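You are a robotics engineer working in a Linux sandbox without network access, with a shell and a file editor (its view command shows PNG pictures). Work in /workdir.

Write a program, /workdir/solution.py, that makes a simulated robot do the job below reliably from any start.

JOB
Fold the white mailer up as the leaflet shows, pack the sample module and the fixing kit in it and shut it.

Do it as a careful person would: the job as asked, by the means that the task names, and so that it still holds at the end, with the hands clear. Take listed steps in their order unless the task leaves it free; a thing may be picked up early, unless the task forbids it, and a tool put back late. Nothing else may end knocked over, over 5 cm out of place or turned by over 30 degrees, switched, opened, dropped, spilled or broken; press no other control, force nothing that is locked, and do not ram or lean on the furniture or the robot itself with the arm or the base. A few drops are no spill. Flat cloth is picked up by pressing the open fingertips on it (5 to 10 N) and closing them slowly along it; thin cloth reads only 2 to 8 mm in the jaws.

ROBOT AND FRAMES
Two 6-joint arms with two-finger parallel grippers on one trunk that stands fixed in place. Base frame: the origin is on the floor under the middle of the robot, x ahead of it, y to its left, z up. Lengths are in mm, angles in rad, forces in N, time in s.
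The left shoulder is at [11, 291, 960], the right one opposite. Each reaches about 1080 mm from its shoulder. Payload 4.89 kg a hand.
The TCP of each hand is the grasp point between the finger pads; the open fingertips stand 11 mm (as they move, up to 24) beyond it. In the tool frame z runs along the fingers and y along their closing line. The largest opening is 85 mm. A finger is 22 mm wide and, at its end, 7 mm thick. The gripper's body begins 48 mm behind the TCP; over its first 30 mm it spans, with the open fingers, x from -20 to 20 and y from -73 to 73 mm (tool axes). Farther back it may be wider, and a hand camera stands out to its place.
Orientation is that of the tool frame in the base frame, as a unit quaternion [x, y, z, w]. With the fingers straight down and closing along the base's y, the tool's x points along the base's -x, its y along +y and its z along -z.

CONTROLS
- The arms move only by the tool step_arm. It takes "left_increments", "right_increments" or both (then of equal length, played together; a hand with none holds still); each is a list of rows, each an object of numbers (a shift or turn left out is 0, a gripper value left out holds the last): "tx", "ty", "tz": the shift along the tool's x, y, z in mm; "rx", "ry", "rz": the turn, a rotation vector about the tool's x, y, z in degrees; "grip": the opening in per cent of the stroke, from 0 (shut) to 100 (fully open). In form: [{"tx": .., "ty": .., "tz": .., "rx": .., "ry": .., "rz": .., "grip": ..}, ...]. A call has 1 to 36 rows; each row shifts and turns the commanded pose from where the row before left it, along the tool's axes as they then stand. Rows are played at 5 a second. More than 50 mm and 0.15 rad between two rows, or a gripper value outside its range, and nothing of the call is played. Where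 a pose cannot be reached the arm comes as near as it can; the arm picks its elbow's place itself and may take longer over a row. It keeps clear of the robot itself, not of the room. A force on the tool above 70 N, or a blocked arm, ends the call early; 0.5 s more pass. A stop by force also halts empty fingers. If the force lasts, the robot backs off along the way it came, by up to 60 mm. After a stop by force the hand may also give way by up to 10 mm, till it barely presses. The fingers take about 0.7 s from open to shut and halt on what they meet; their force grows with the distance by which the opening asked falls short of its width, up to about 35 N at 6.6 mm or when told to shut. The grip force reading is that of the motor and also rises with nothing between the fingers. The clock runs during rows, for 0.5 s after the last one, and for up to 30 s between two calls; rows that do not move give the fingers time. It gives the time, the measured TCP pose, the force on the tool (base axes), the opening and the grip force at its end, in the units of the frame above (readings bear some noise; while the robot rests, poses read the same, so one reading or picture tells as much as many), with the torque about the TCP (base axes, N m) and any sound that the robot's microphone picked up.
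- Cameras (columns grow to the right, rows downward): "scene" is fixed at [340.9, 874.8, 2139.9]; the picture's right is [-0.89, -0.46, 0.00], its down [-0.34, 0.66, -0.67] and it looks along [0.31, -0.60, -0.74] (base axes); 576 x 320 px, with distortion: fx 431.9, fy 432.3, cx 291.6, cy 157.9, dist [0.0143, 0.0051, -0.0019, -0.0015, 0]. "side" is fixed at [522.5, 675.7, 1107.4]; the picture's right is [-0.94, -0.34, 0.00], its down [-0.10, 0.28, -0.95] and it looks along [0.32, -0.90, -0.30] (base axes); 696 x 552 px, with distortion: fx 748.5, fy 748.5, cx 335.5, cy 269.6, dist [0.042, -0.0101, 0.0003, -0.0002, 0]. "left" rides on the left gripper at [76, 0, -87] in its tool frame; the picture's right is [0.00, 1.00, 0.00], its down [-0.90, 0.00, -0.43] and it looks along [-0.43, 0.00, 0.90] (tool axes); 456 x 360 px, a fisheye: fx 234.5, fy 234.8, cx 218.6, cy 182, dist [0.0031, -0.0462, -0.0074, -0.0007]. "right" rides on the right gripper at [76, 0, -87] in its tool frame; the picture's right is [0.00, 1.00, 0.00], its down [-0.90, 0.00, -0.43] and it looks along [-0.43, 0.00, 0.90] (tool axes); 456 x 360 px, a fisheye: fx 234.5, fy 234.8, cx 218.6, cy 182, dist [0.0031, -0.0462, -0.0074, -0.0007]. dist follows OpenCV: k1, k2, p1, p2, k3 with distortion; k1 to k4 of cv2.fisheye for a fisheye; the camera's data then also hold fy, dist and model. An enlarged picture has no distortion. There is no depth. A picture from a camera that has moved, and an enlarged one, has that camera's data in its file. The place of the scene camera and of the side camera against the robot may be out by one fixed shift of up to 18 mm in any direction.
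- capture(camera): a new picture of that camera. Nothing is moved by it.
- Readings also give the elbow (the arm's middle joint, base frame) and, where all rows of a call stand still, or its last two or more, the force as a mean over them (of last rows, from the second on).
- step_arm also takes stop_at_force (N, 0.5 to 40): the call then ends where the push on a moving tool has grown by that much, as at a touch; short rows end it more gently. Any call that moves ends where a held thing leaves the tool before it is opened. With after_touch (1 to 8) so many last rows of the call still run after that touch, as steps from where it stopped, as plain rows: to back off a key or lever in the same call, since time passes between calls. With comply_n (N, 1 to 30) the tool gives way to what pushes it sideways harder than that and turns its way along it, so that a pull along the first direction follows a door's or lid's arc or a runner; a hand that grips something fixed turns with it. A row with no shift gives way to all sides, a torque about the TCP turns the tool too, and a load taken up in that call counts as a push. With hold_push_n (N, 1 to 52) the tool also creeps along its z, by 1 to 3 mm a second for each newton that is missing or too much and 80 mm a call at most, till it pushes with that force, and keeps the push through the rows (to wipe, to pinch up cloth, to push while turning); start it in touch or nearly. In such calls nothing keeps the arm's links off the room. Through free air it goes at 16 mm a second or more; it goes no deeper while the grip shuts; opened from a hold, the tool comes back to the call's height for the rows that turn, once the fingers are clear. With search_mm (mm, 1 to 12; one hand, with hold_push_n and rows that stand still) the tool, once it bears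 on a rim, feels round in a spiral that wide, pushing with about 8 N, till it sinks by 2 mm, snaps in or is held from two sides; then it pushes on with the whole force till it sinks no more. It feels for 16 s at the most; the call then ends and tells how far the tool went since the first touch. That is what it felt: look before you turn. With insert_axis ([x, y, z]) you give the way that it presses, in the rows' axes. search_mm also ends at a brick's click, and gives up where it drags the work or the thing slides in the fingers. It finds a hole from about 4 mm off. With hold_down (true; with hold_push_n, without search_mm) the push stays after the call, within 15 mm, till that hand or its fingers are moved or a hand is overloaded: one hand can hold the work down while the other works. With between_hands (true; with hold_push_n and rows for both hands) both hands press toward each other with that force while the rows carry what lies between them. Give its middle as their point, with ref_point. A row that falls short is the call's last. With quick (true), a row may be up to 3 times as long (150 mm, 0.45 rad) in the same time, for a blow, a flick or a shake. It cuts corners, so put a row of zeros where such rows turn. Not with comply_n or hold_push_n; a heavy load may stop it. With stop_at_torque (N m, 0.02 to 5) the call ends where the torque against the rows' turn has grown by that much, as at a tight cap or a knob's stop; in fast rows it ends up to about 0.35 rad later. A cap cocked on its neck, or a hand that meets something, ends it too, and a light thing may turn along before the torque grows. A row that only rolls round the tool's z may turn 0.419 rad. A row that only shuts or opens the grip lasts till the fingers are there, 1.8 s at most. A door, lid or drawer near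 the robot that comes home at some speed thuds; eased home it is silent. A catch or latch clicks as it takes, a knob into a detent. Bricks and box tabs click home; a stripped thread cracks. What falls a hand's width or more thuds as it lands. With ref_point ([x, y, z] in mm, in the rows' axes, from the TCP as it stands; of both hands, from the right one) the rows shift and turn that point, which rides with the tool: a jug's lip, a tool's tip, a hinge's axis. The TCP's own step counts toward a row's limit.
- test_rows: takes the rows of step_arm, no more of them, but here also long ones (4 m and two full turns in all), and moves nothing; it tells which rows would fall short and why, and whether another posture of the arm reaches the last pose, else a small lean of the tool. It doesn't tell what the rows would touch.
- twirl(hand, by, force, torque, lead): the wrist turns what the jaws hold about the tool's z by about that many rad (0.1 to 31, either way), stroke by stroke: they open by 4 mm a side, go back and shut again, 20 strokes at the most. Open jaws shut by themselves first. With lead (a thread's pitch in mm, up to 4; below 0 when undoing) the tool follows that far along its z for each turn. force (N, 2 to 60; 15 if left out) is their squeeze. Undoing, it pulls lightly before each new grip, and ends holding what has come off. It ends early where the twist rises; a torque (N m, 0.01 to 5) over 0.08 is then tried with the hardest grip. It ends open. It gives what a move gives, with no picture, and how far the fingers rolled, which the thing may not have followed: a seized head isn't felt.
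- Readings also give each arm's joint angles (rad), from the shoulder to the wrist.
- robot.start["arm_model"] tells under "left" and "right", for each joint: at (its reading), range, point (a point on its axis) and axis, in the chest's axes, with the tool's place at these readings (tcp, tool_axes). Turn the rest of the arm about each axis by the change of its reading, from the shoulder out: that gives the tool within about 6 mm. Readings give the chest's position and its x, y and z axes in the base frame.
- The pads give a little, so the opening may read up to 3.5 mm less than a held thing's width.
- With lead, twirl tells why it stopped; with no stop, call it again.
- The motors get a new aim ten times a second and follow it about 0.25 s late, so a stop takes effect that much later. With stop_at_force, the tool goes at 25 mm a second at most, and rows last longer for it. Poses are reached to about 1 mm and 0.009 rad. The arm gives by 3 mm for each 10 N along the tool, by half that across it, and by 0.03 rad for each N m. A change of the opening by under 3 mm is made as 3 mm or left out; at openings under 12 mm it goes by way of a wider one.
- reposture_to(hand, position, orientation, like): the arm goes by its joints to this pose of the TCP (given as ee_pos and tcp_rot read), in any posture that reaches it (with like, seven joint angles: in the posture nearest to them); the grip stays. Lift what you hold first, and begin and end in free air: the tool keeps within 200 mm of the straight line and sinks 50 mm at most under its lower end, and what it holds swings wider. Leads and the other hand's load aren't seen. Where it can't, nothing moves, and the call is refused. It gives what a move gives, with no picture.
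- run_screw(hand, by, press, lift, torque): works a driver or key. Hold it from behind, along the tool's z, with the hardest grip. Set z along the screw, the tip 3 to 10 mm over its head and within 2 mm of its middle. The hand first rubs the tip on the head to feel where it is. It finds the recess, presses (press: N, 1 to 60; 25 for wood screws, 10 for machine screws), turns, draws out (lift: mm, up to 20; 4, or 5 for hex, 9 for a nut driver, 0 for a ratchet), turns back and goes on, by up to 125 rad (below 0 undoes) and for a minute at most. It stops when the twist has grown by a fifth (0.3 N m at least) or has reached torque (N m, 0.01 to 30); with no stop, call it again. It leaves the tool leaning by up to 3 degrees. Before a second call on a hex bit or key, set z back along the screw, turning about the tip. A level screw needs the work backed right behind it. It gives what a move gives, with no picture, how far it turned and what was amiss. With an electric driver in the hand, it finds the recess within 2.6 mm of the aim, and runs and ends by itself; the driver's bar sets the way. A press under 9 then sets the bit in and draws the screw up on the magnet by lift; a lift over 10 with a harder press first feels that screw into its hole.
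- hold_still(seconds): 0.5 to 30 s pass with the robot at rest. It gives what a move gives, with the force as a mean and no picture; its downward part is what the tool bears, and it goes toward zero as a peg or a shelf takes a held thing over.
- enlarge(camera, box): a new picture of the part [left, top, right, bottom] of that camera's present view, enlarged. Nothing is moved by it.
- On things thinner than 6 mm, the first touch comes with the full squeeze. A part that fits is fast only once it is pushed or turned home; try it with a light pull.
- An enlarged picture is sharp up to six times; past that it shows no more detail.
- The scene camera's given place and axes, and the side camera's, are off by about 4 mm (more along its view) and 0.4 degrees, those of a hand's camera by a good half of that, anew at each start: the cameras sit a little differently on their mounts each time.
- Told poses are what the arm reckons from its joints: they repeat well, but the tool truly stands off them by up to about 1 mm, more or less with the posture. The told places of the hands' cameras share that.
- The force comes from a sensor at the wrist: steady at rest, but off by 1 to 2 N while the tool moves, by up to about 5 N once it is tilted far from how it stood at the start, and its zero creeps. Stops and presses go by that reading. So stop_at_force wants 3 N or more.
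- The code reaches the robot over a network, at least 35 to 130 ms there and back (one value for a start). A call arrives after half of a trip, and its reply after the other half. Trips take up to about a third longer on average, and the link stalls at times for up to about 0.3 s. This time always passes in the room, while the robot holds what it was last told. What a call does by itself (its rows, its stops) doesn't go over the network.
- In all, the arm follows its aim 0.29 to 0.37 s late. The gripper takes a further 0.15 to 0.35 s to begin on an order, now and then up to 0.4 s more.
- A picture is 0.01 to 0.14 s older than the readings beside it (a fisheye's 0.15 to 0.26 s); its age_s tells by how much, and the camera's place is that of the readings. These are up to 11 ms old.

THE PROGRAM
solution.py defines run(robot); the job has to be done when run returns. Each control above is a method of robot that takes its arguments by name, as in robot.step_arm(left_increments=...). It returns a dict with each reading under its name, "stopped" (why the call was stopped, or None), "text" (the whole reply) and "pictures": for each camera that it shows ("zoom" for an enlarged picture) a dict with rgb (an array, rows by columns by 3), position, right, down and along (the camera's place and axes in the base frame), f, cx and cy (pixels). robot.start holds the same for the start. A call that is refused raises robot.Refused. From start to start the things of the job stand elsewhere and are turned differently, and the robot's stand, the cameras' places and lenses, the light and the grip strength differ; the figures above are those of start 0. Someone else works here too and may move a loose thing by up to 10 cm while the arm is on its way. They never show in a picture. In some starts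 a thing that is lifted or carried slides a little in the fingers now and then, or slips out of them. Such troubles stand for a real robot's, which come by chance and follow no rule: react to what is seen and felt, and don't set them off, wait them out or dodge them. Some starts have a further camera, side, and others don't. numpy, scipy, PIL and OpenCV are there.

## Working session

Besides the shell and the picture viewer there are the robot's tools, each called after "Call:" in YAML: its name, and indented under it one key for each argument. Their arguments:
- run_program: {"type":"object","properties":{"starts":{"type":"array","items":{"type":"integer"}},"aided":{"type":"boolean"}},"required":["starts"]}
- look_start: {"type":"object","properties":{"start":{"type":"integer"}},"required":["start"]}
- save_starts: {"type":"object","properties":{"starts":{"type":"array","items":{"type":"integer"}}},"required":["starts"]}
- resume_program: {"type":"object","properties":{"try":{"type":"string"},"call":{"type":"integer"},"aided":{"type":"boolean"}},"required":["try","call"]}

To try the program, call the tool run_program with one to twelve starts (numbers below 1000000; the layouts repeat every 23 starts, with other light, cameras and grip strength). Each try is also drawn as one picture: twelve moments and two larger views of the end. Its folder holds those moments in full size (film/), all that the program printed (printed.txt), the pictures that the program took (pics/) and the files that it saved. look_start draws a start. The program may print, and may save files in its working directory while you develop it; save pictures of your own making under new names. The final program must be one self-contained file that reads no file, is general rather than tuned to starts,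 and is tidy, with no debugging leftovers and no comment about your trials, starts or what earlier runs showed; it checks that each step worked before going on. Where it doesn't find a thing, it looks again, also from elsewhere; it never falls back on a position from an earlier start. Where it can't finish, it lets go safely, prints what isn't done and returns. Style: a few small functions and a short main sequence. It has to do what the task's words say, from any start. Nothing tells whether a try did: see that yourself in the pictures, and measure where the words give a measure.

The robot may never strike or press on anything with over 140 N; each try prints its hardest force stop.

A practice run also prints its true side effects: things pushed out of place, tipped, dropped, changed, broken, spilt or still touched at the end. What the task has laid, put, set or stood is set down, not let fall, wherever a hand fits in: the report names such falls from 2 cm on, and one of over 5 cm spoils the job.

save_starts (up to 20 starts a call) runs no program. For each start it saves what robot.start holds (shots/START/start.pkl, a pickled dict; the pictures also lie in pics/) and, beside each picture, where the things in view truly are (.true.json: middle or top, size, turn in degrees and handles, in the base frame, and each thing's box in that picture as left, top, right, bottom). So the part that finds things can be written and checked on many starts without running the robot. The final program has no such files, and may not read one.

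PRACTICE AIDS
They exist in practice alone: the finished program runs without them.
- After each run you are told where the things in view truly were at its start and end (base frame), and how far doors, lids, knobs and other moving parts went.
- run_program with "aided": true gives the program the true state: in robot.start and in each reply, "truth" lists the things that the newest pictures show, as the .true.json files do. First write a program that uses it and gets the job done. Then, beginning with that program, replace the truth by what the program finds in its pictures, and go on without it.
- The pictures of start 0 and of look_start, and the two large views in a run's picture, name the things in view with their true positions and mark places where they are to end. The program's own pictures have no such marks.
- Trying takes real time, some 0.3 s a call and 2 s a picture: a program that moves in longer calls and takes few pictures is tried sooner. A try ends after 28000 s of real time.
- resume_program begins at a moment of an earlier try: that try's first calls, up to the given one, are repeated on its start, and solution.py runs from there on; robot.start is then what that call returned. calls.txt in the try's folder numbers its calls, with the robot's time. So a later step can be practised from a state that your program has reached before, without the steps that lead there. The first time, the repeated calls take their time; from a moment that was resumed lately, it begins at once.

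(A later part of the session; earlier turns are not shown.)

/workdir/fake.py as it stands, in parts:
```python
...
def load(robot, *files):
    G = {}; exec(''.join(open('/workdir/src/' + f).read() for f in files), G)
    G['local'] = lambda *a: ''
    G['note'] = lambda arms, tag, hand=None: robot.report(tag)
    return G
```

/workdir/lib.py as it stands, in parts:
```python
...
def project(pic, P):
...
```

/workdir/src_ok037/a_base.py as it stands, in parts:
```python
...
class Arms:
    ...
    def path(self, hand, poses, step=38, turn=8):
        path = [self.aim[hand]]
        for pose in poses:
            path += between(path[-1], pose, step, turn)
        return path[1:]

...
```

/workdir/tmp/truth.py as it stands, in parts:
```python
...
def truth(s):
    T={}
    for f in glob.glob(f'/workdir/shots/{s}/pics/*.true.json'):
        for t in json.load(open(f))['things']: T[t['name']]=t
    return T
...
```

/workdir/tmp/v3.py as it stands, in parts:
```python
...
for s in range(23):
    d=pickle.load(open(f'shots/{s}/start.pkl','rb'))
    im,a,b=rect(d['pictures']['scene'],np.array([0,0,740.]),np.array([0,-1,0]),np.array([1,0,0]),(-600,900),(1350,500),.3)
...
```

```bash
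cd /workdir; cat model.py; cat lib.py; cat tmp/truth.py; ls runs | tail -5; ls runs/$(ls runs | tail -1); nproc; free -g
```

```text
"""Offline geometry: arm kinematics, gripper shapes, blank panels, distances and drawings."""
import numpy as np, pickle, cv2
from scipy.spatial.transform import Rotation as Rot
AM = pickle.load(open('/workdir/shots/0/start.pkl', 'rb'))['arm_model']
CH = np.array([0, 0, 960.]); J = [0, 1, 3, 4, 5, 6]
def rv(w):
    t = np.linalg.norm(w)
    if t < 1e-12: return np.eye(3)
    k = w / t; K = np.array([[0, -k[2], k[1]], [k[2], 0, -k[0]], [-k[1], k[0], 0]])
    return np.eye(3) + np.sin(t) * K + (1 - np.cos(t)) * K @ K
def fk(h, q):
    m = AM[h]; R = np.eye(3); t = np.zeros(3); pts = []; axs = []
    for j, a in zip(J, q):
        p = np.array(m['point'][j]); ax = np.array(m['axis'][j])
        pts.append(R @ p + t + CH); axs.append(R @ ax)
        Q = rv(ax * (a - m['at'][j])); t = t + R @ (p - Q @ p); R = R @ Q
    return R @ np.array(m['tcp']) + t + CH, R @ np.array(m['tool_axes']).T, np.array(pts), np.array(axs)
Q0 = {h: np.array(AM[h]['at'])[J] for h in AM}
LIM = {h: np.array(AM[h]['range'])[J] for h in AM}
def ik(h, p, R, q=None, it=60):
    q = (Q0[h] if q is None else q).copy()
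    for _ in range(it):
        p1, R1, P, A = fk(h, q)
        e = np.r_[(p - p1) / 300, Rot.from_matrix(R @ R1.T).as_rotvec()]
        if np.linalg.norm(e) < 2e-4: break
        Jm = np.vstack([np.cross(A, p1 - P).T / 300, A.T])
        d = Jm.T @ np.linalg.solve(Jm @ Jm.T + 1e-4 * np.eye(6), e)
        q = np.clip(q + d * min(1, .3 / np.abs(d).max()), LIM[h][:, 0], LIM[h][:, 1])
    return q, np.linalg.norm(e) * 300
def margin(h, q):
    """smallest distance (deg) to a joint limit or a singular posture, and its name"""
    m = {f'j{i+1}': min(q[i] - LIM[h][i, 0], LIM[h][i, 1] - q[i]) for i in range(6)}
    m['wrist'] = min(abs(q[4]), np.pi - abs(q[4]))
    k = min(m, key=m.get); return np.degrees(m[k]), k
def tipz(w): return -77.5 + np.sqrt(57.5**2 - (w / 2 - 5.7)**2) + 44.5
def bar(a, b, hx, r):
    a = np.array([0, *a]); b = np.array([0, *b]); L = np.linalg.norm(b - a); z = (b - a) / L
    return (a + b) / 2, np.column_stack([[1, 0, 0], np.cross(z, [1, 0, 0]), z]), np.array([hx, r, L / 2 + r * .7])
def aab(x, y, z):
    lo = np.array([x[0], y[0], z[0]], float); hi = np.array([x[1], y[1], z[1]], float)
    return (lo + hi) / 2, np.eye(3), abs(hi - lo) / 2
def gripper(w):
    T = tipz(w); S = {}
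    ang = .8 * (1 - w / 85)
    drv = (30.6 + 31.5 * np.cos(ang) + 4.1 * np.sin(ang), -83.5 + 31.5 * np.sin(ang) - 4.1 * np.cos(ang))
    for s, n in ((1, '+'), (-1, '-')):
        S['pad' + n] = aab((-11, 11), (s * w / 2, s * (w / 2 + 7)), (T - 37.5, T))
        S['finger' + n] = aab((-7.5, 7.5), (s * (w / 2 + 7), s * (w / 2 + 13.5)), (T - 44, T - 6))
        fo = (s * (w / 2 + 25.5), T - 51); sp = (s * (w / 2 + 7.5), T - 44.5)
        S['heel' + n] = bar(sp, fo, 13.5, 6)
        S['coupler' + n] = bar(fo, (s * drv[0], drv[1]), 13.5, 6)
        S['link' + n] = bar(sp, (s * 13.2, -77.5), 19.5, 6)
        S['driver' + n] = bar((s * 30.6, -83.5), (s * drv[0], drv[1]), 8, 7)
    S['palm'] = aab((-15, 15), (-22, 22), (-70, -50)); S['palm2'] = aab((-18, 18), (-42, 42), (-100, -70))
    S['camera'] = aab((62, 106), (-14, 14), (-125, -82)); S['bracket'] = aab((35, 70), (-6, 6), (-128, -108))
    S['block'] = aab((-55, -32), (-15, 15), (-127, -84))
    return S
def _boxpts(hs, step=6):
    g = [np.linspace(-h, h, max(2, int(2 * h / step) + 1)) for h in hs]
    P = np.stack(np.meshgrid(*g, indexing='ij'), -1).reshape(-1, 3)
    return P[(np.abs(np.abs(P) - hs) < 1e-6).any(1)]
class Box:
    def __init__(s, n, c, R, h): s.n, s.c, s.R, s.h = n, c, R, h; s.rad = np.linalg.norm(h)
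    def pts(s): return s.c + _boxpts(s.h) @ s.R.T
    def sdf(s, P):
        d = np.abs((P - s.c) @ s.R) - s.h
        return np.linalg.norm(np.maximum(d, 0), axis=1) + np.minimum(d.max(1), 0)
    def faces(s):
        F = []
        for i in range(3):
            j, k = (i + 1) % 3, (i + 2) % 3
            for sg in (1, -1):
                F.append(np.array([s.c + s.R[:, i] * sg * s.h[i] + s.R[:, j] * a * s.h[j] + s.R[:, k] * b * s.h[k] for a, b in ((1, 1), (1, -1), (-1, -1), (-1, 1))]))
        return F
class Cyl:
    def __init__(s, n, a, b, r):
        s.n, s.r = n, r; s.c = (a + b) / 2; s.L = np.linalg.norm(b - a) / 2; z = (b - a) / (2 * s.L); s.rad = np.hypot(s.L, r)
        x = np.cross(z, [.3, .5, .81]); x /= np.linalg.norm(x); s.R = np.column_stack([x, np.cross(z, x), z])
    def pts(s):
        t = np.linspace(0, 2 * np.pi, 20, endpoint=False); z = np.linspace(-s.L, s.L, int(s.L / 7) + 2)
        P = [[s.r * np.cos(a), s.r * np.sin(a), b] for a in t for b in z] + [[0, 0, s.L], [0, 0, -s.L]]
        return s.c + np.array(P) @ s.R.T
    def sdf(s, P):
        L = (P - s.c) @ s.R; d = np.column_stack([np.hypot(L[:, 0], L[:, 1]) - s.r, np.abs(L[:, 2]) - s.L])
        return np.linalg.norm(np.maximum(d, 0), axis=1) + np.minimum(d.max(1), 0)
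    def faces(s):
        t = np.linspace(0, 2 * np.pi, 13); ring = lambda z: s.c + np.column_stack([s.r * np.cos(t), s.r * np.sin(t), z + 0 * t]) @ s.R.T
        zs = np.linspace(-s.L, s.L, int(s.L / 40) + 2); F = [ring(s.L), ring(-s.L)]
        for z0, z1 in zip(zs, zs[1:]):
            a, b = ring(z0), ring(z1); F += [np.array([a[i], a[i + 1], b[i + 1], b[i]]) for i in range(12)]
        return F
class Panel:
    def __init__(s, n, o, R, poly):
        s.n, s.o, s.R, s.poly = n, o, R, np.array(poly, float)
        a, b = s.poly, np.roll(s.poly, -1, 0)
        if np.sum(a[:, 0] * b[:, 1] - a[:, 1] * b[:, 0]) < 0: s.poly = s.poly[::-1]
        m = s.poly.mean(0); s.c = o + R[:, :2] @ m; s.rad = np.linalg.norm(s.poly - m, axis=1).max() + 2
    def d2(s, Q):
        a = s.poly; e = np.roll(a, -1, 0) - a; w = Q[:, None] - a
        t = np.clip((w * e).sum(2) / (e * e).sum(1), 0, 1)
        d = np.linalg.norm(w - t[..., None] * e, axis=2).min(1)
        return np.where((e[:, 0] * w[..., 1] - e[:, 1] * w[..., 0] >= 0).all(1), -d, d)
    def sdf(s, P):
        L = (P - s.o) @ s.R; d = np.column_stack([s.d2(L[:, :2]), np.abs(L[:, 2]) - 1.4])
        return np.linalg.norm(np.maximum(d, 0), axis=1) + np.minimum(d.max(1), 0)
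    def pts(s):
        E = np.vstack([np.linspace(a, b, int(np.linalg.norm(b - a) / 3) + 2) for a, b in zip(s.poly, np.roll(s.poly, -1, 0))])
        return np.vstack([s.o + E @ s.R[:, :2].T + k * s.R[:, 2] for k in (-1.4, 1.4)])
    def faces(s):
        m = s.poly.mean(0); return [s.o + np.array([m, a, b]) @ s.R[:, :2].T for a, b in zip(s.poly, np.roll(s.poly, -1, 0))]
def hand(h, p, R, w, q=None):
    B = [Box(n, p + R @ c, R @ Q, hs) for n, (c, Q, hs) in gripper(w).items()]
    z = R[:, 2]; B += [Cyl('body', p - 100 * z, p - 195 * z, 38)]
    if q is not None:
        _, _, P, A = fk(h, q); wc = p - 242 * z
        a5 = (wc - P[4]) / np.linalg.norm(wc - P[4]); a4 = (P[4] - P[3]) / np.linalg.norm(P[4] - P[3])
        B += [Cyl('wrist3', p - 190 * z, p - 298 * z, 41), Cyl('wrist2', wc, P[4] - 58 * a5, 41), Cyl('wrist1', P[4], P[3] - 58 * a4, 41),
              Cyl('forearm', P[2], P[3], 44), Cyl('upper', P[1], P[2] + 131 * a4, 56), Cyl('elbow', P[2] - 50 * a4, P[2] + 190 * a4, 60)]
    return B
EAR = [(95, 56), (139.5, 56), (143.5, 60.5), (143.5, 100), (119, 114), (95, 116)]
WING = [(87, 121.5), (96, 122.5), (105, 126), (116, 133), (126, 143), (135, 154), (142.7, 166), (142.7, 197.5), (87, 217)]
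def _defs():
    rect = lambda a, b, c, d: [(a, c), (b, c), (b, d), (a, d)]
    D = {'base': (None, None, None, rect(-98, 98, -54, 54)),
         'F': ('base', (0, -54), (-1, 0), rect(-95, 95, -118.5, -54)), 'B': ('base', (0, 54), (1, 0), rect(-95, 95, 54, 119.1)),
         'L': ('B', (0, 119.1), (1, 0), rect(-87.5, 87.5, 119.1, 223.7)),
         'T': ('L', (0, 223.7), (1, 0), [(-82.5, 223.7), (82.5, 223.7), (82.5, 262), (76, 276), (62, 282.5), (-62, 282.5), (-76, 276), (-82.5, 262)])}
    for s, n in ((1, 'r'), (-1, 'l')):
        m = lambda P, t=1: [(s * a, t * b) for a, b in P]
        D[n + 'o'] = ('base', (s * 98.2, 0), (0, -s), m(rect(98.2, 163.3, -55, 55)))
        D[n + 't'] = (n + 'o', (s * 163.3, 0), (0, -s), m(rect(163.3, 170.1, -51, 51)))
        D[n + 'i'] = (n + 't', (s * 170.1, 0), (0, -s), m([(170.1, -51), (232.3, -48.3), (235.3, -38), (235.3, 38), (232.3, 48.3), (170.1, 51)]))
        D[n + 'fe'] = ('F', (s * 94.9, 0), (0, -s), m(EAR, -1)); D[n + 'be'] = ('B', (s * 94.9, 0), (0, -s), m(EAR))
        D[n + 'w'] = ('L', (s * 87, 0), (0, -s), m(WING))
    return D
DEFS = _defs()
def blank(C, yaw, ang):
    y = np.radians(yaw); T = {'base': (np.array([C[0], C[1], 741.5]), rv(np.array([0, 0, y])))}; out = []
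    for n, (par, pt, ax, poly) in DEFS.items():
        if par:
            o, R = T[par]; p = np.array([*pt, 0.]); Q = rv(np.array([*ax, 0.]) * np.radians(ang.get(n, 0)))
            T[n] = (o + R @ (p - Q @ p), R @ Q)
        out.append(Panel(n, *T[n], poly))
    return out
def dist(A, B, skip=(), cap=40):
    best = (cap, '', '')
    for a in A:
        for b in B:
            if np.linalg.norm(a.c - b.c) - a.rad - b.rad > best[0] or any(a.n.startswith(x) and (y == '*' or b.n == y) for x, y in skip): continue
            for o in (a, b):
                if not hasattr(o, 'P'): o.P = o.pts()
            d = min(b.sdf(a.P).min(), a.sdf(b.P).min())
            if d < best[0]: best = (round(float(d), 1), a.n, b.n)
    return best
def floor(A, skip=('pad',), edge=560):
    best = (99, '')
    for a in A:
        if a.n.startswith(skip): continue
        P = a.P if hasattr(a, 'P') else a.pts(); P = P[P[:, 0] > edge]
        if len(P) and P[:, 2].min() - 740 < best[0]: best = (round(float(P[:, 2].min() - 740), 1), a.n)
    return best
def draw(groups, C, az, el, span=300, size=420, label=''):
    a, e = np.radians([az, el]); f = -np.array([np.cos(a) * np.cos(e), np.sin(a) * np.cos(e), np.sin(e)])
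    r = np.array([-np.sin(a), np.cos(a), 0]); d = np.cross(f, r); im = np.full((size, size, 3), (70, 100, 30), np.uint8); F = []
    for G, col in groups:
        for o in G: F += [(f @ P.mean(0), P, col, o) for P in o.faces()]
    for _, P, col, o in sorted(F, key=lambda x: -x[0]):
        n = np.cross(P[1] - P[0], P[2] - P[0]); n /= np.linalg.norm(n) + 1e-9; k = .55 + .45 * abs(n @ (f * .8 + r * .45 + d * .4))
        Q = (np.column_stack([(P - C) @ r, (P - C) @ d]) * size / span + size / 2).round().astype(np.int32)
        cv2.fillConvexPoly(im, Q, [min(255, int(c * k)) for c in col])
        if isinstance(o, Panel): cv2.line(im, tuple(map(int, Q[1])), tuple(map(int, Q[2])), (0, 0, 0), 1)
    cv2.putText(im, label, (4, 14), 0, .45, (0, 255, 255), 1)
    return im
import numpy as np, cv2, pickle, time
from scipy.spatial.transform import Rotation as Rot
np.set_printoptions(precision=1, suppress=True, linewidth=160)
HANDS = ('left', 'right')
def unit(v):
    v = np.asarray(v, float); return v / np.linalg.norm(v)
def rot(axis, deg):
    return Rot.from_rotvec(unit(axis) * np.radians(deg)).as_matrix()
def tool(z, y):
    z = unit(z); y = np.asarray(y, float); y = unit(y - z * (y @ z))
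    return np.column_stack([np.cross(y, z), y, z])
def project(pic, P):
    P = np.asarray(P, float)
    d = P - pic['position']
    x, y, z = d @ pic['right'], d @ pic['down'], d @ pic['along']
    k = pic.get('dist'); fy = pic.get('fy', pic['f'])
    if pic.get('model') == 'fisheye':
        r = np.hypot(x, y) + 1e-9; t = np.arctan2(r, z)
        s = t * (1 + k[0]*t**2 + k[1]*t**4 + k[2]*t**6 + k[3]*t**8) / r
        a, b = x * s, y * s
    else:
        a, b = x / z, y / z
        if k is not None:
            r2 = a*a + b*b; s = 1 + k[0]*r2 + k[1]*r2**2 + k[4]*r2**3
            a, b = a*s + 2*k[2]*a*b + k[3]*(r2 + 2*a*a), b*s + k[2]*(r2 + 2*b*b) + 2*k[3]*a*b
    return np.stack([pic['f'] * a + pic['cx'], fy * b + pic['cy']], -1)
class Bot:
    def __init__(s, robot):
        s.r = robot; s.last = robot.start; s.cmd = {}; s.grip = {}; s.n = 0; s.T = {}
        for h in HANDS:
            s.cmd[h] = s.meas(h); s.grip[h] = min(100, s.last[h + '_grip_width'] / .85)
        s.note(robot.start)
    def note(s, r):
        if 'left_ee_pos' in r: s.last = r
        for t in r.get('truth') or []: s.T[t['name'].replace('white mailer ', '')] = dict(t, clock=s.last['clock'])
        return r
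    def meas(s, h):
        return np.array(s.last[h + '_ee_pos']), Rot.from_quat(s.last[h + '_tcp_rot']).as_matrix()
    def force(s, h): return np.array(s.last[h + '_ft_force'])
    def call(s, name, **kw):
        s.n += 1; t = time.time()
        r = s.note(getattr(s.r, name)(**kw)); s.dt = time.time() - t
        return r
    def play(s, paths, **kw):
        """paths: hand -> list of (p, R, grip), one a row"""
        n = max(len(p) for p in paths.values())
        paths = {h: list(p) + [p[-1]] * (n - len(p)) for h, p in paths.items()}
        for i in range(0, n, 36):
            args = {}
            for h, path in paths.items():
                p0, R0 = s.cmd[h]; rows = []
                for p, R, g in path[i:i + 36]:
                    t = R0.T @ (p - p0); w = np.degrees(Rot.from_matrix(R0.T @ R).as_rotvec())
                    row = dict(zip(('tx', 'ty', 'tz', 'rx', 'ry', 'rz'), map(float, np.r_[t, w])))
                    if g is not None: row['grip'] = float(g); s.grip[h] = g
                    rows.append(row); p0, R0 = np.array(p, float), R
                args[h + '_increments'] = rows; s.cmd[h] = (p0, R0)
            r = s.call('step_arm', **args, **kw)
            if r['stopped']:
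                for h in paths: s.cmd[h] = s.meas(h)
                if 'as was asked' not in r['stopped']: raise SystemExit('STOP ' + r['stopped'])
                break
            extra = [e for e in r['text'].split('chest axes')[-1].split('\n')[1:] if not e.startswith('stops so far')]
            if extra:
                print('   note:', extra)
                if any('short' in e or 'reach' in e for e in extra):
                    for h in paths: s.cmd[h] = s.meas(h)
        return r
    def line(s, h, p=None, R=None, g=None, mm=40, deg=8, start=None, n=1):
        p0, R0 = (start or s.cmd[h])[:2]
        p = p0 if p is None else np.array(p, float); R = R0 if R is None else R
        w = Rot.from_matrix(R0.T @ R).as_rotvec()
        n = int(max(n, np.ceil(np.linalg.norm(p - p0) / mm), np.ceil(np.degrees(np.linalg.norm(w)) / deg)))
        return [(p0 + (p - p0) * k / n, R0 @ Rot.from_rotvec(w * k / n).as_matrix(), g) for k in range(1, n + 1)]
    def go(s, h, p=None, R=None, g=None, mm=40, deg=8, n=1, **kw):
        return s.play({h: s.line(h, p, R, g, mm, deg, n=n)}, **kw)
    def show(s, h, tag=''):
        p, R = s.meas(h); pc, Rc = s.cmd[h]
        print(f"#{s.n} {tag} {h[0]} e={p-pc} F={s.force(h)} w={s.last[h+'_grip_width']}", angles(s))
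    def zoom(s, cam, P, rad, pic=None):
        pic = pic or s.r.start['pictures'].get(cam) or s.call('capture', camera=cam)['pictures'][cam]
        H, W = pic['rgb'].shape[:2]
        c = project(pic, P); k = rad * pic['f'] / np.linalg.norm(np.asarray(P) - pic['position'])
        box = [int(max(0, c[0] - k * W / H)), int(max(0, c[1] - k)), int(min(W, c[0] + k * W / H)), int(min(H, c[1] + k))]
        return s.call('enlarge', camera=cam, box=box)['pictures']['zoom']
DOWN = tool([0, 0, -1], [0, 1, 0])

PARTS = dict(F='front wall', B='back wall', L='lid', T='tuck flap', lo='left outer wall', lt='left wall top', li='left inner wall', ro='right outer wall', rt='right wall top', ri='right inner wall', lfe='left front ear', rfe='right front ear', lbe='left back ear', rbe='right back ear', lw='left lid wing', rw='right lid wing')
def angles(b, keys=None):
    out = []
    for k, n in PARTS.items():
        t = b.T.get(n)
        if t and (k in keys.split() if keys else abs(t['now']) > 1): out.append(f"{k}={t['now']:.0f}" + ('' if t['clock'] == b.last['clock'] else '?'))
    m = b.T.get('white mailer')
    return ' '.join(out) + f" box={m['centre']},{m['yaw']},{m['tilt']}" + ('' if m['clock'] == b.last['clock'] else '?')
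def tip_pose(tip, R, off=(0, 0, 24.2)):
    return np.asarray(tip, float) - R @ np.asarray(off, float)

def facing(z, y, cam):
    """tool axes with z as given, the closing line along y and the camera on the side of cam"""
    R = tool(z, y)
    return R if R[:, 0] @ np.asarray(cam, float) > 0 else R * [-1, -1, 1]
Z = np.array([0, 0, 1.])
import json,glob
def truth(s):
    T={}
    for f in glob.glob(f'/workdir/shots/{s}/pics/*.true.json'):
        for t in json.load(open(f))['things']: T[t['name']]=t
    return T
if __name__=='__main__':
  for s in range(23):
    T=truth(s); f=lambda n: (lambda t:'%4d %4d %4d'%(t['centre'][0],t['centre'][1],t['yaw']) if t else '   ?    ?    ?')(T.get(n))
    print('%2d'%s,'|',f('white mailer'),'|',f('sample module'),'|',f('fixing kit'),'|',[(n,t.get('centre')) for n,t in T.items() if 'mailer' not in n and n not in('sample module','fixing kit')])
033_start24
034_start24
035_start24
036_start24
037_start24
calls.txt
film
film.png
pics
printed.txt
snaps.png
solution.py
2
               total        used        free      shared  buff/cache   available
Mem:               3           0           3           0           0           3
Swap:              0           0           0
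```

View /workdir/start0/pics/000_scene.png

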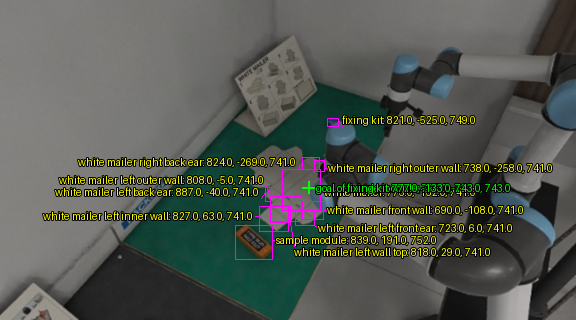

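```bash
cd /workdir; python3 tmp/truth.py; ls shots/24 shots/24/pics; cat shots/24/pics/*left.json; python3 - <<'E'
import pickle
s=pickle.load(open('shots/24/start.pkl','rb'))
print(s.keys()); 
for k,v in s['pictures'].items(): print(k,{a:(b.shape if a=='rgb' else b) for a,b in v.items()})
E
cat fake.py | head -80
```

```text
 0 |  773 -132 -105 |  839  191  164 |  821 -525  -15 | []
 1 |  764 -138  -90 |  703  187   27 |  701 -578   -1 | []
 2 |  756 -184 -145 |  797  119    9 |  720 -522 -136 | []
 3 |  811 -299  -44 |  891   26  -71 |  809 -572   79 | []
 4 |  751 -179 -104 |  943   43  130 |  866 -547 -166 | []
 5 |  748 -117 -119 |  736  232   58 |  780 -526   64 | []
 6 |  805 -339  144 |  766   71   78 |  844 -679 -167 | []
 7 |  782 -325  -90 |  734   75  -88 |  775 -654  -19 | []
 8 |  734 -214 -124 |  892  115  141 |  784 -622  123 | []
 9 |  734 -257 -104 |  763  150  -73 |  880 -574 -149 | []
10 |  789 -267 -159 |  710   47  -87 |  733 -574 -141 | []
11 |  763 -333  -98 |  753  108  148 |  752 -655  143 | []
12 |  757 -203 -129 |  770   97  112 |  811 -511   19 | []
13 |  779 -307   -9 |  716  166   96 |  717 -532   -8 | []
14 |  703 -163  -90 |  874  105  149 |  879 -492  165 | []
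15 |  694 -191  -94 |  867   90 -136 |  787 -461   34 | []
16 |  786 -188 -141 |  741  179    2 |  734 -501  134 | []
17 |  769 -137 -152 |  712  162  145 |  739 -482  -42 | []
18 |  761 -199  -79 |  840   96 -158 |  670 -591  -16 | []
19 |  795 -124 -105 |  904  220 -173 |  785 -642   28 | []
20 |  760 -234 -111 |  802  128 -179 |  860 -541    0 | []
21 |  786 -284 -101 |  870   48 -154 |  763 -605  122 | []
22 |  852 -341   39 |  889  206 -161 |  705 -621   -3 | []
shots/24:
pics
start.pkl

shots/24/pics:
000_left.json
000_left.png
000_left.true.json
000_right.json
000_right.png
000_right.true.json
000_scene.json
000_scene.png
000_scene.true.json
000_side.json
000_side.png
000_side.true.json
{"position": [466.6, 138.9, 1161.5], "right": [0.0016, 1.0, 0.0015], "down": [0.9027, -0.0022, 0.4304], "along": [0.4304, 0.0006, -0.9027], "f": 234.5, "cx": 218.6, "cy": 182.0, "fy": 234.8, "dist": [0.0031, -0.0462, -0.0074, -0.0007], "model": "fisheye", "age_s": 0.19}dict_keys(['stopped', 'text', 'clock', 'left_ee_pos', 'left_tcp_rot', 'left_ft_force', 'left_ft_torque', 'left_grip_width', 'left_finger_force', 'left_joint angles', 'left_elbow', 'right_ee_pos', 'right_tcp_rot', 'right_ft_force', 'right_ft_torque', 'right_grip_width', 'right_finger_force', 'right_joint angles', 'right_elbow', 'chest position', 'chest axes', 'pictures', 'arm_model'])
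scene {'position': array([ 640. ,  583.2, 1475. ]), 'right': array([-0.9974, -0.0721,  0.    ]), 'down': array([-0.048 ,  0.6646, -0.7457]), 'along': array([ 0.0538, -0.7437, -0.6663]), 'f': 318.4, 'cx': 291.6, 'cy': 157.9, 'fy': 318.8, 'dist': array([ 0.0143,  0.0051, -0.0019, -0.0015,  0.    ]), 'model': 'radial', 'age_s': 0.078, 'rgb': (320, 576, 3)}
right {'position': array([ 531.1, -515.5, 1126.1]), 'right': array([0.0014, 1.    , 0.0016]), 'down': array([ 0.9024, -0.0019,  0.4308]), 'along': array([ 4.308e-01,  9.000e-04, -9.024e-01]), 'f': 234.5, 'cx': 218.6, 'cy': 182.0, 'fy': 234.8, 'dist': array([ 0.0031, -0.0462, -0.0074, -0.0007]), 'model': 'fisheye', 'age_s': 0.162, 'rgb': (360, 456, 3)}
left {'position': array([ 466.6,  138.9, 1161.5]), 'right': array([0.0016, 1.    , 0.0015]), 'down': array([ 0.9027, -0.0022,  0.4304]), 'along': array([ 4.304e-01,  6.000e-04, -9.027e-01]), 'f': 234.5, 'cx': 218.6, 'cy': 182.0, 'fy': 234.8, 'dist': array([ 0.0031, -0.0462, -0.0074, -0.0007]), 'model': 'fisheye', 'age_s': 0.19, 'rgb': (360, 456, 3)}
side {'position': array([-181.1, 1210.9, 1218.7]), 'right': array([-0.8464, -0.5325,  0.    ]), 'down': array([-0.1145,  0.182 , -0.9766]), 'along': array([ 0.5201, -0.8266, -0.215 ]), 'f': 748.5, 'cx': 335.5, 'cy': 269.6, 'fy': 748.5, 'dist': array([ 0.042 , -0.0101,  0.0003, -0.0002,  0.    ]), 'model': 'radial', 'age_s': 0.083, 'rgb': (552, 696, 3)}
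"""Runs solution.py on kinematics alone: reach, joint margins, hand-hand and hand-table distances."""
import sys, pickle, numpy as np
import model as M
from scipy.spatial.transform import Rotation as Rot
class Fake:
    class Refused(Exception): pass
    def __init__(s, start=24, edge=605):
        d = pickle.load(open(f'/workdir/shots/{start}/start.pkl', 'rb')); s.edge = edge; s.clock = 0; s.n = 0
        s.q = {h: np.array(d[h + '_joint angles'])[M.J] for h in ('left', 'right')}; s.w = {h: 85. for h in s.q}
        s.pose = {h: M.fk(h, s.q[h])[:2] for h in s.q}; s.start = s.reply(); s.log = []; s.reset()
    def reset(s): s.worst = dict(err=(0,), joint=(999,), hands=(99,), table=(99,), dq=(0,))
    def reply(s, **kw):
        r = dict(stopped=None, text='', clock=s.clock, pictures={}, **kw)
        for h, (p, R) in s.pose.items():
            r[h + '_ee_pos'] = p.copy(); r[h + '_tcp_rot'] = Rot.from_matrix(R).as_quat(); r[h + '_ft_force'] = [0, 0, 20]
            r[h + '_grip_width'] = max(s.w[h], 2.8)
        return r
    def shapes(s, h): return M.hand(h, *s.pose[h], s.w[h], s.q[h])
    def step_arm(s, left_increments=None, right_increments=None, **kw):
        rows = {h: r for h, r in (('left', left_increments), ('right', right_increments)) if r}; s.n += 1
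        W = s.worst
        for i in range(len(next(iter(rows.values())))):
            for h, rs in rows.items():
                r = rs[i]; p, R = s.pose[h]; t = np.array([r[k] for k in ('tx', 'ty', 'tz')]); w = np.radians([r[k] for k in ('rx', 'ry', 'rz')])
                assert np.linalg.norm(t) <= 50 and np.linalg.norm(w) <= .15, (t, w)
                s.pose[h] = (p + R @ t, R @ M.rv(w)); s.w[h] = r.get('grip', s.w[h] / .85) * .85
                q, e = M.ik(h, *s.pose[h], s.q[h]); W['dq'] = max(W['dq'], (round(np.degrees(abs(q - s.q[h]).max())), h[0])); s.q[h] = q
                m = M.margin(h, q); W['err'] = max(W['err'], (round(e), h[0])); W['joint'] = min(W['joint'], (round(m[0]), m[1], h[0]))
                W['table'] = min(W['table'], M.floor(s.shapes(h), ('pad', 'finger'), s.edge) + (h[0],))
            W['hands'] = min(W['hands'], M.dist(s.shapes('left'), s.shapes('right'), cap=60))
            s.clock += .2; s.log.append({h: (*s.pose[h], s.w[h], s.q[h]) for h in s.q})
        s.clock += .6
        return s.reply()
    def report(s, tag):
        W = s.worst; flags = []
        if W['err'][0] > 1: flags.append(f"ERR{W['err']}")
        if W['joint'][0] < 20: flags.append(f"joint{W['joint']}")
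        if W['dq'][0] > 18: flags.append(f"dq{W['dq']}")
        if W['hands'][0] < 40: flags.append(f"hands{W['hands']}")
        if W['table'][0] < 15: flags.append(f"table{W['table']}")
        if flags: print(f'{s.clock:.0f}s row{len(s.log)} {tag}', *flags)
        s.reset()
def load(robot, *files):
    G = {}; exec(''.join(open('/workdir/src/' + f).read() for f in files), G)
    G['local'] = lambda *a: ''
    G['note'] = lambda arms, tag, hand=None: robot.report(tag)
    return G
```

```bash
cd /workdir; python3 - <<'E'
import pickle, numpy as np, cv2
ims=[]
for s in range(0,12):
    st=pickle.load(open(f'shots/{s}/start.pkl','rb'))
    im=cv2.resize(np.ascontiguousarray(st['pictures']['scene']['rgb'][...,::-1]),(480,267))
    cv2.putText(im,str(s)+' '+str(st['pictures']['scene']['rgb'].shape[:2])+(' side' if 'side' in st['pictures'] else ''),(4,16),0,.5,(0,255,255),1); ims.append(im)
cv2.imwrite('tmp/scenes.png',np.vstack([np.hstack(ims[i:i+3]) for i in range(0,12,3)]))
for s in range(0,24):
    st=pickle.load(open(f'shots/{s}/start.pkl','rb'))
    p=st['pictures']; print(s,np.round(p['scene']['position']),round(p['scene']['f']),p['scene']['rgb'].shape[:2],'|',p['left']['rgb'].shape[:2],round(p['left']['f']),p['left'].get('model'), np.round(p['side']['position']) if 'side' in p else '')
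E
```

```text
0 [ 341.  875. 2140.] 432 (320, 576) | (360, 456) 234 fisheye [ 522.  676. 1107.]
1 [ 573.  356. 1691.] 297 (320, 576) | (360, 456) 234 fisheye [ 553.  720. 1141.]
2 [ 610.  384. 1575.] 323 (320, 576) | (360, 456) 234 fisheye [ 552.  986. 1179.]
3 [ 641.  226. 1648.] 328 (320, 576) | (360, 456) 234 fisheye [ 674.  570. 1157.]
4 [ 828.  397. 1521.] 320 (320, 576) | (360, 456) 234 fisheye [ 641. 1300. 1425.]
5 [ 474.  608. 1479.] 347 (320, 576) | (360, 456) 234 fisheye [1078. 1043. 1437.]
6 [ 984.  490. 1452.] 336 (320, 576) | (360, 456) 234 fisheye [ 248.  484. 1096.]
7 [ 974.  337. 1609.] 324 (320, 576) | (360, 456) 234 fisheye [ 331.  530. 1107.]
8 [ 280.  425. 1819.] 432 (320, 576) | (360, 456) 234 fisheye [ 280.  916. 1107.]
9 [ 360. 1125. 1889.] 432 (320, 576) | (360, 456) 234 fisheye [ 281.  946. 1253.]
10 [ 912.  505. 1538.] 328 (320, 576) | (360, 456) 234 fisheye [ 581. -663. 1879.]
11 [ 508.  460. 1465.] 331 (320, 576) | (360, 456) 234 fisheye [ 215.  879. 1147.]
12 [ 674.  283. 1708.] 294 (320, 576) | (360, 456) 234 fisheye [ 167.  436. 1172.]
13 [ 496.  607. 1365.] 375 (320, 576) | (360, 456) 234 fisheye [1070. 1013. 1284.]
14 [ 198.  546. 1686.] 432 (320, 576) | (360, 456) 234 fisheye [ 188.  885. 1117.]
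15 [ 824.  514. 1480.] 340 (320, 576) | (360, 456) 234 fisheye [ 352. -538. 2154.]
16 [ 529.  587. 1376.] 353 (320, 576) | (360, 456) 234 fisheye [ 434. 1412. 1303.]
17 [ 647.  557. 1483.] 331 (320, 576) | (360, 456) 234 fisheye [  30.  808. 1294.]
18 [1048.  248. 1660.] 289 (320, 576) | (360, 456) 234 fisheye [ 225.  499. 1168.]
19 [ 691.  540. 1633.] 316 (320, 576) | (360, 456) 234 fisheye [ 519. 1071. 1411.]
20 [ 703.  565. 1980.] 432 (320, 576) | (360, 456) 234 fisheye [ 315.  642. 1072.]
21 [ 861.  316. 1578.] 296 (320, 576) | (360, 456) 234 fisheye [   9.  621. 1237.]
22 [ 648.  514. 1564.] 323 (320, 576) | (360, 456) 234 fisheye [  27.  853. 1251.]
23 [ 278.  897. 1576.] 432 (320, 576) | (360, 456) 234 fisheye [-262. 1756. 1458.]
```

View /workdir/tmp/scenes.png

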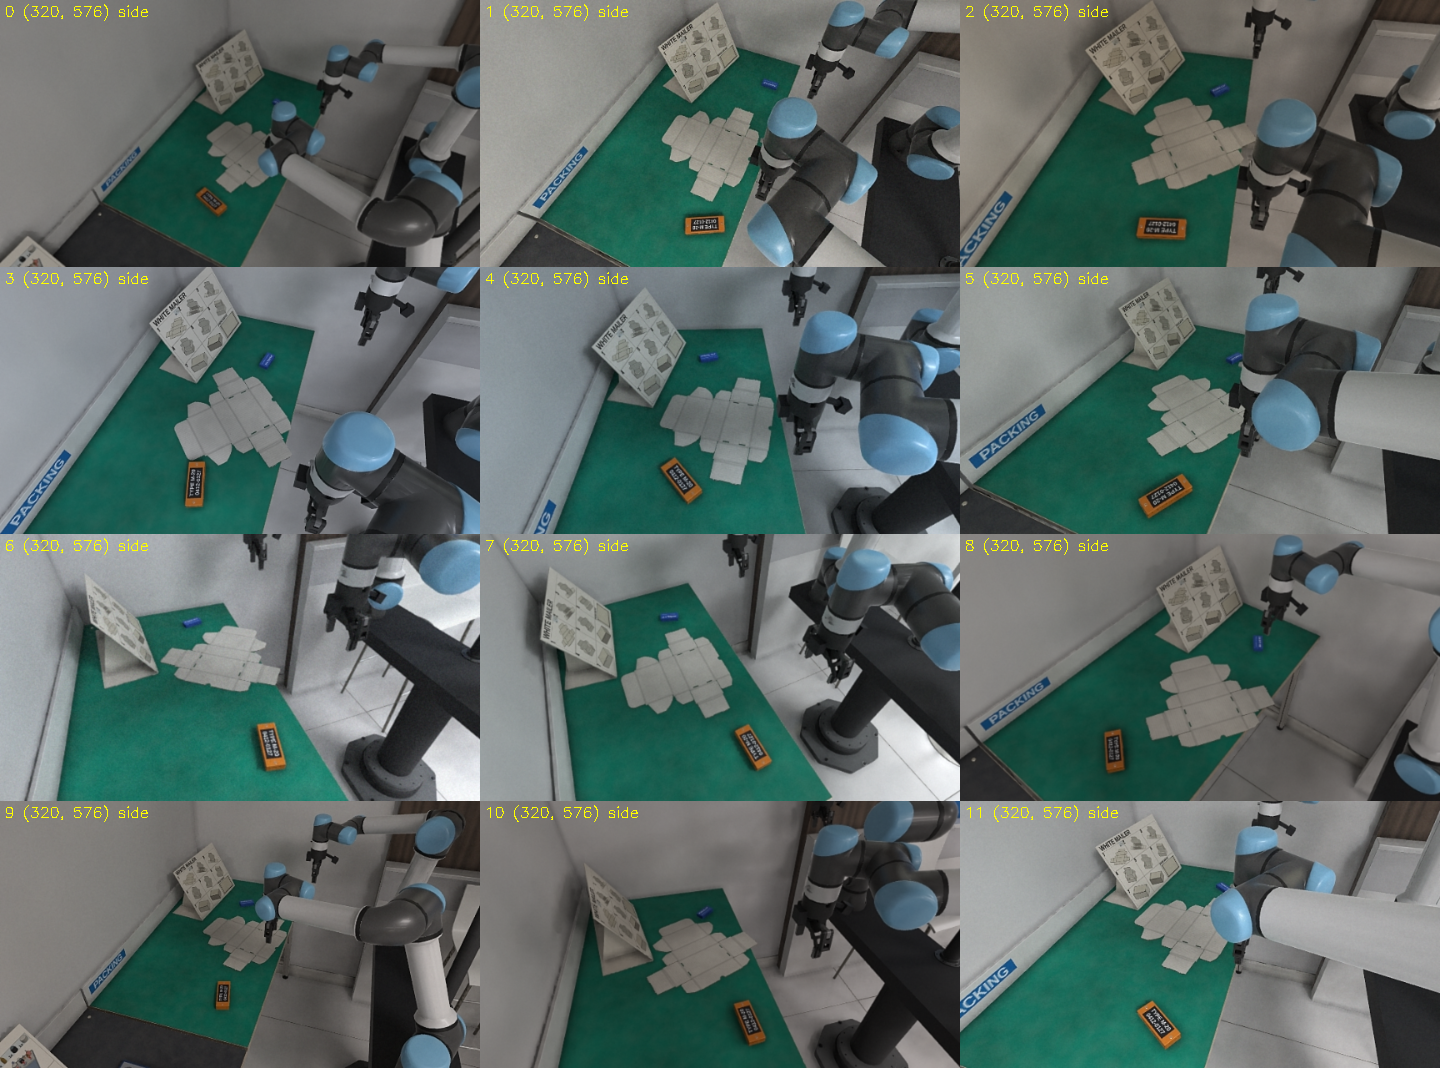

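```bash
cd /workdir; python3 - <<'E'
import pickle, numpy as np, cv2
ims=[]
for s in range(0,6):
    st=pickle.load(open(f'shots/{s}/start.pkl','rb'))
    for c in ('left','right'):
        im=np.ascontiguousarray(st['pictures'][c]['rgb'][...,::-1])
        cv2.putText(im,f'{s} {c}',(4,16),0,.5,(0,255,255),1); ims.append(im)
cv2.imwrite('tmp/hands.png',np.vstack([np.hstack(ims[i:i+4]) for i in range(0,12,4)]))
E
```

```text
(no output)
```

View /workdir/tmp/hands.png

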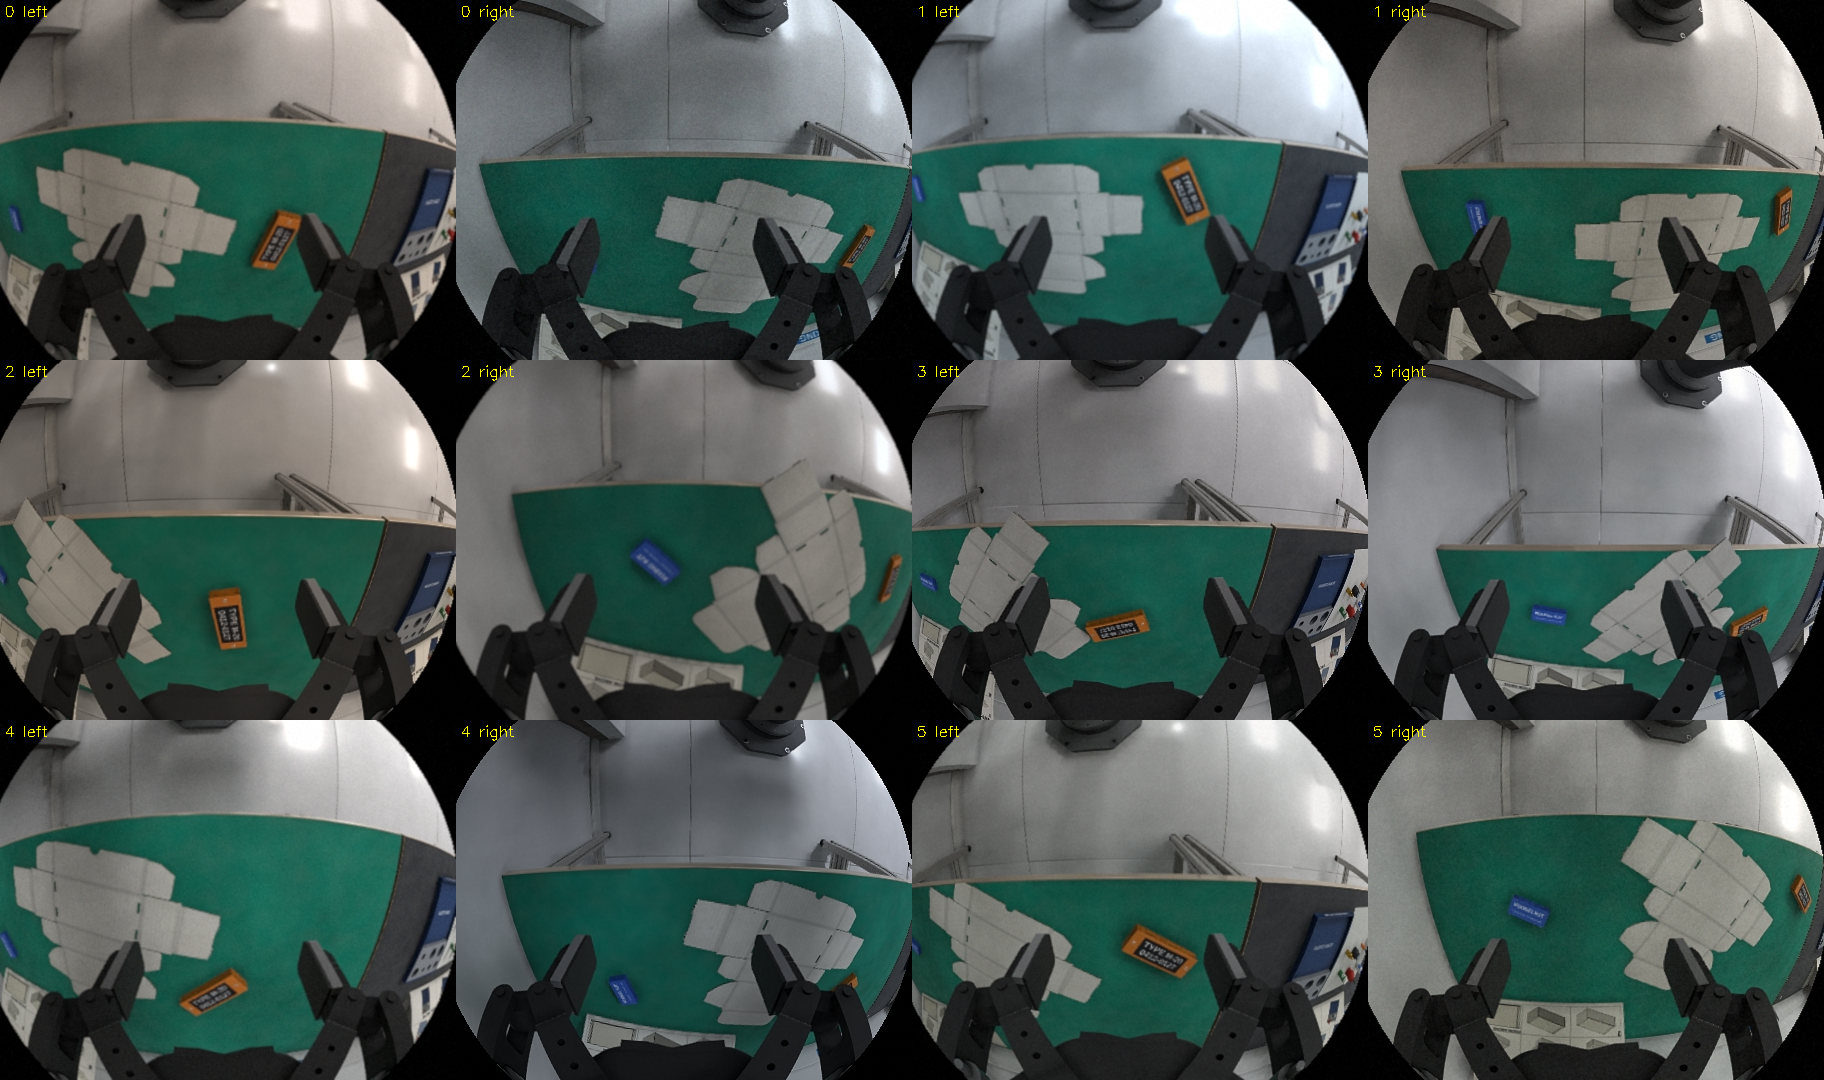

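```bash
cd /workdir; cat > tmp/c1.py <<'E'
import sys; sys.path[:0]=['/workdir','/workdir/tmp']
import pickle, numpy as np, cv2, os
from lib import project
from truth import truth
rows=[]
for s in sorted(map(int,os.listdir('shots'))):
    st=pickle.load(open(f'shots/{s}/start.pkl','rb')); T=truth(s)
    for c in ('left','right'):
        p=st['pictures'][c]; im=cv2.GaussianBlur(np.float32(p['rgb']),(0,0),.7)
        r,g,b=cv2.split(im); m=(r<.6*g)&(b<1.1*g)&(g-r>15); m=cv2.erode(np.uint8(m),np.ones((7,7)))>0
        o=(r>1.35*g)&(r>2*b)&(r>50); o=cv2.erode(np.uint8(o),np.ones((3,3)))>0
        bl=(b>1.5*g)&(b>50); bl[:,330:]=0; bl=cv2.erode(np.uint8(bl),np.ones((3,3)))>0
        fg=np.zeros_like(m); fg[335:355,190:260]=1
        P=project(p,np.array(T['white mailer']['centre'])).astype(int); card=im[P[1],P[0]]
        q=lambda k,f,pc: np.percentile(f[k],pc) if k.any() else np.nan
        rows.append([s,q(m,g,50),q(m,g,.5),q(m,r/g,50),q(m,r/g,99.9),q(m,b/g,50),q(m,b/g,99.9),card[1],card[0]/card[1],card[2]/card[1],q(fg,g,50),q(fg,g-r,99.5),q(o,r/g,50),q(o,b/g,50),q(bl,b/g,50),q(bl,r/g,50),q(bl,b,50)])
R=np.array(rows); np.set_printoptions(precision=2,suppress=True,linewidth=200)
names='s matG matG.5 matR/G 99.9 matB/G 99.9 cardG cardR/G cardB/G fingerG fingerG-R orR/G orB/G blB/G blR/G blB'.split()
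for i,n in enumerate(names): print(n, np.nanpercentile(R[:,i],[0,10,50,90,100]))
print({T['white mailer']['centre'][2] for T in map(truth,os.listdir('shots'))})
E
python3 tmp/c1.py; python3 -c "
import sys; sys.path[:0]=['/workdir/tmp']
from truth import truth
T=truth(24)
for k in ('white mailer','sample module','white mailer lid','fixing kit'): print(T.get(k))"; tail -5 runs/037_start24/calls.txt | cut -c1-300; tail -12 runs/037_start24/printed.txt
```

```text
s [  0.   4.  22.  47. 139.]
matG [ 64.87  72.85  87.44  99.62 139.35]
matG.5 [ 47.37  55.98  66.54  76.08 117.35]
matR/G [0.22 0.27 0.29 0.32 0.35]
99.9 [0.33 0.38 0.43 0.49 0.55]
matB/G [0.76 0.79 0.83 0.87 0.91]
99.9 [0.78 0.81 0.86 0.9  0.94]
cardG [  8.21  37.73 124.34 150.63 222.2 ]
cardR/G [0.8  0.95 1.   1.06 1.13]
cardB/G [0.87 0.91 0.95 1.01 1.08]
fingerG [20.1  23.21 28.76 34.58 66.43]
fingerG-R [-3.44 -0.78  1.44  3.7  59.98]
orR/G [1.47 1.56 1.66 1.75 1.88]
orB/G [0.32 0.39 0.43 0.5  0.59]
blB/G [1.52 1.76 1.89 1.97 2.09]
blR/G [0.46 0.57 0.61 0.66 0.76]
blB [ 68.25  88.76 114.37 147.09 177.78]
{741.0}
{'name': 'white mailer', 'centre': [764.0, -138.0, 741.0], 'size': [196.0, 108.0, 3.0], 'yaw': -90.0, 'tilt': 0, 'foot_top_z': [740.0, 743.0], 'box': [66, 195, 140, 237]}
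{'name': 'sample module', 'centre': [703.0, 186.0, 752.0], 'size': [142.0, 54.0, 24.0], 'yaw': 27.0, 'tilt': 0, 'foot_top_z': [740.0, 764.0], 'box': [214, 163, 268, 231]}
None
{'name': 'fixing kit', 'centre': [701.0, -578.0, 749.0], 'size': [80.0, 38.0, 18.0], 'yaw': -1.0, 'tilt': 0, 'foot_top_z': [740.0, 758.0], 'box': [-7, 178, 6, 204]}
228 527.3 s hold_still
229 527.4 s capture
230 527.5 s enlarge
231 527.6 s capture
232 527.7 s enlarge
#64 rolled F=2,-1,5 w=2.7 L=-8 T=93 (734,-101,741;-89,0) ?rbe
#66 rolled F=1,-1,3 w=2.7 L=32 T=52 (733,-101,741;-89,0) ?rbe
#68 off F=1,0,-2 w=39.9 L=10 ?rbe
#69 look  ?rbe
#71 20,92 F=-1,0,4 w=55.5 L=18 T=87 ?rbe
#72 38,109 F=-1,0,5 w=36.5 L=36 T=104 rw=88 (734,-101,741;-89,0) ?rbe
#73 55,114 F=-3,1,4 w=35.7 L=52 T=110 lw=88 ?rbe
#74 69,108 F=-1,1,3 w=36.9 L=66 T=107 ?rbe
#75 93 F=0,0,3 w=60.8 L=90 T=90 rw=89 ?rbe
#77 eased F=1,0,0 w=60.4 ?rbe
#78 off F=1,0,-1 w=60.4 ?rbe
#80 later  ?F,B,L,T,rbe/workdir/tmp/c1.py:16: RuntimeWarning: divide by zero encountered in divide
  rows.append([s,q(m,g,50),q(m,g,.5),q(m,r/g,50),q(m,r/g,99.9),q(m,b/g,50),q(m,b/g,99.9),card[1],card[0]/card[1],card[2]/card[1],q(fg,g,50),q(fg,g-r,99.5),q(o,r/g,50),q(o,b/g,50),q(bl,b/g,50),q(bl,r/g,50),q(bl,b,50)])
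/workdir/tmp/c1.py:16: RuntimeWarning: invalid value encountered in divide
  rows.append([s,q(m,g,50),q(m,g,.5),q(m,r/g,50),q(m,r/g,99.9),q(m,b/g,50),q(m,b/g,99.9),card[1],card[0]/card[1],card[2]/card[1],q(fg,g,50),q(fg,g-r,99.5),q(o,r/g,50),q(o,b/g,50),q(bl,b/g,50),q(bl,r/g,50),q(bl,b,50)])
```

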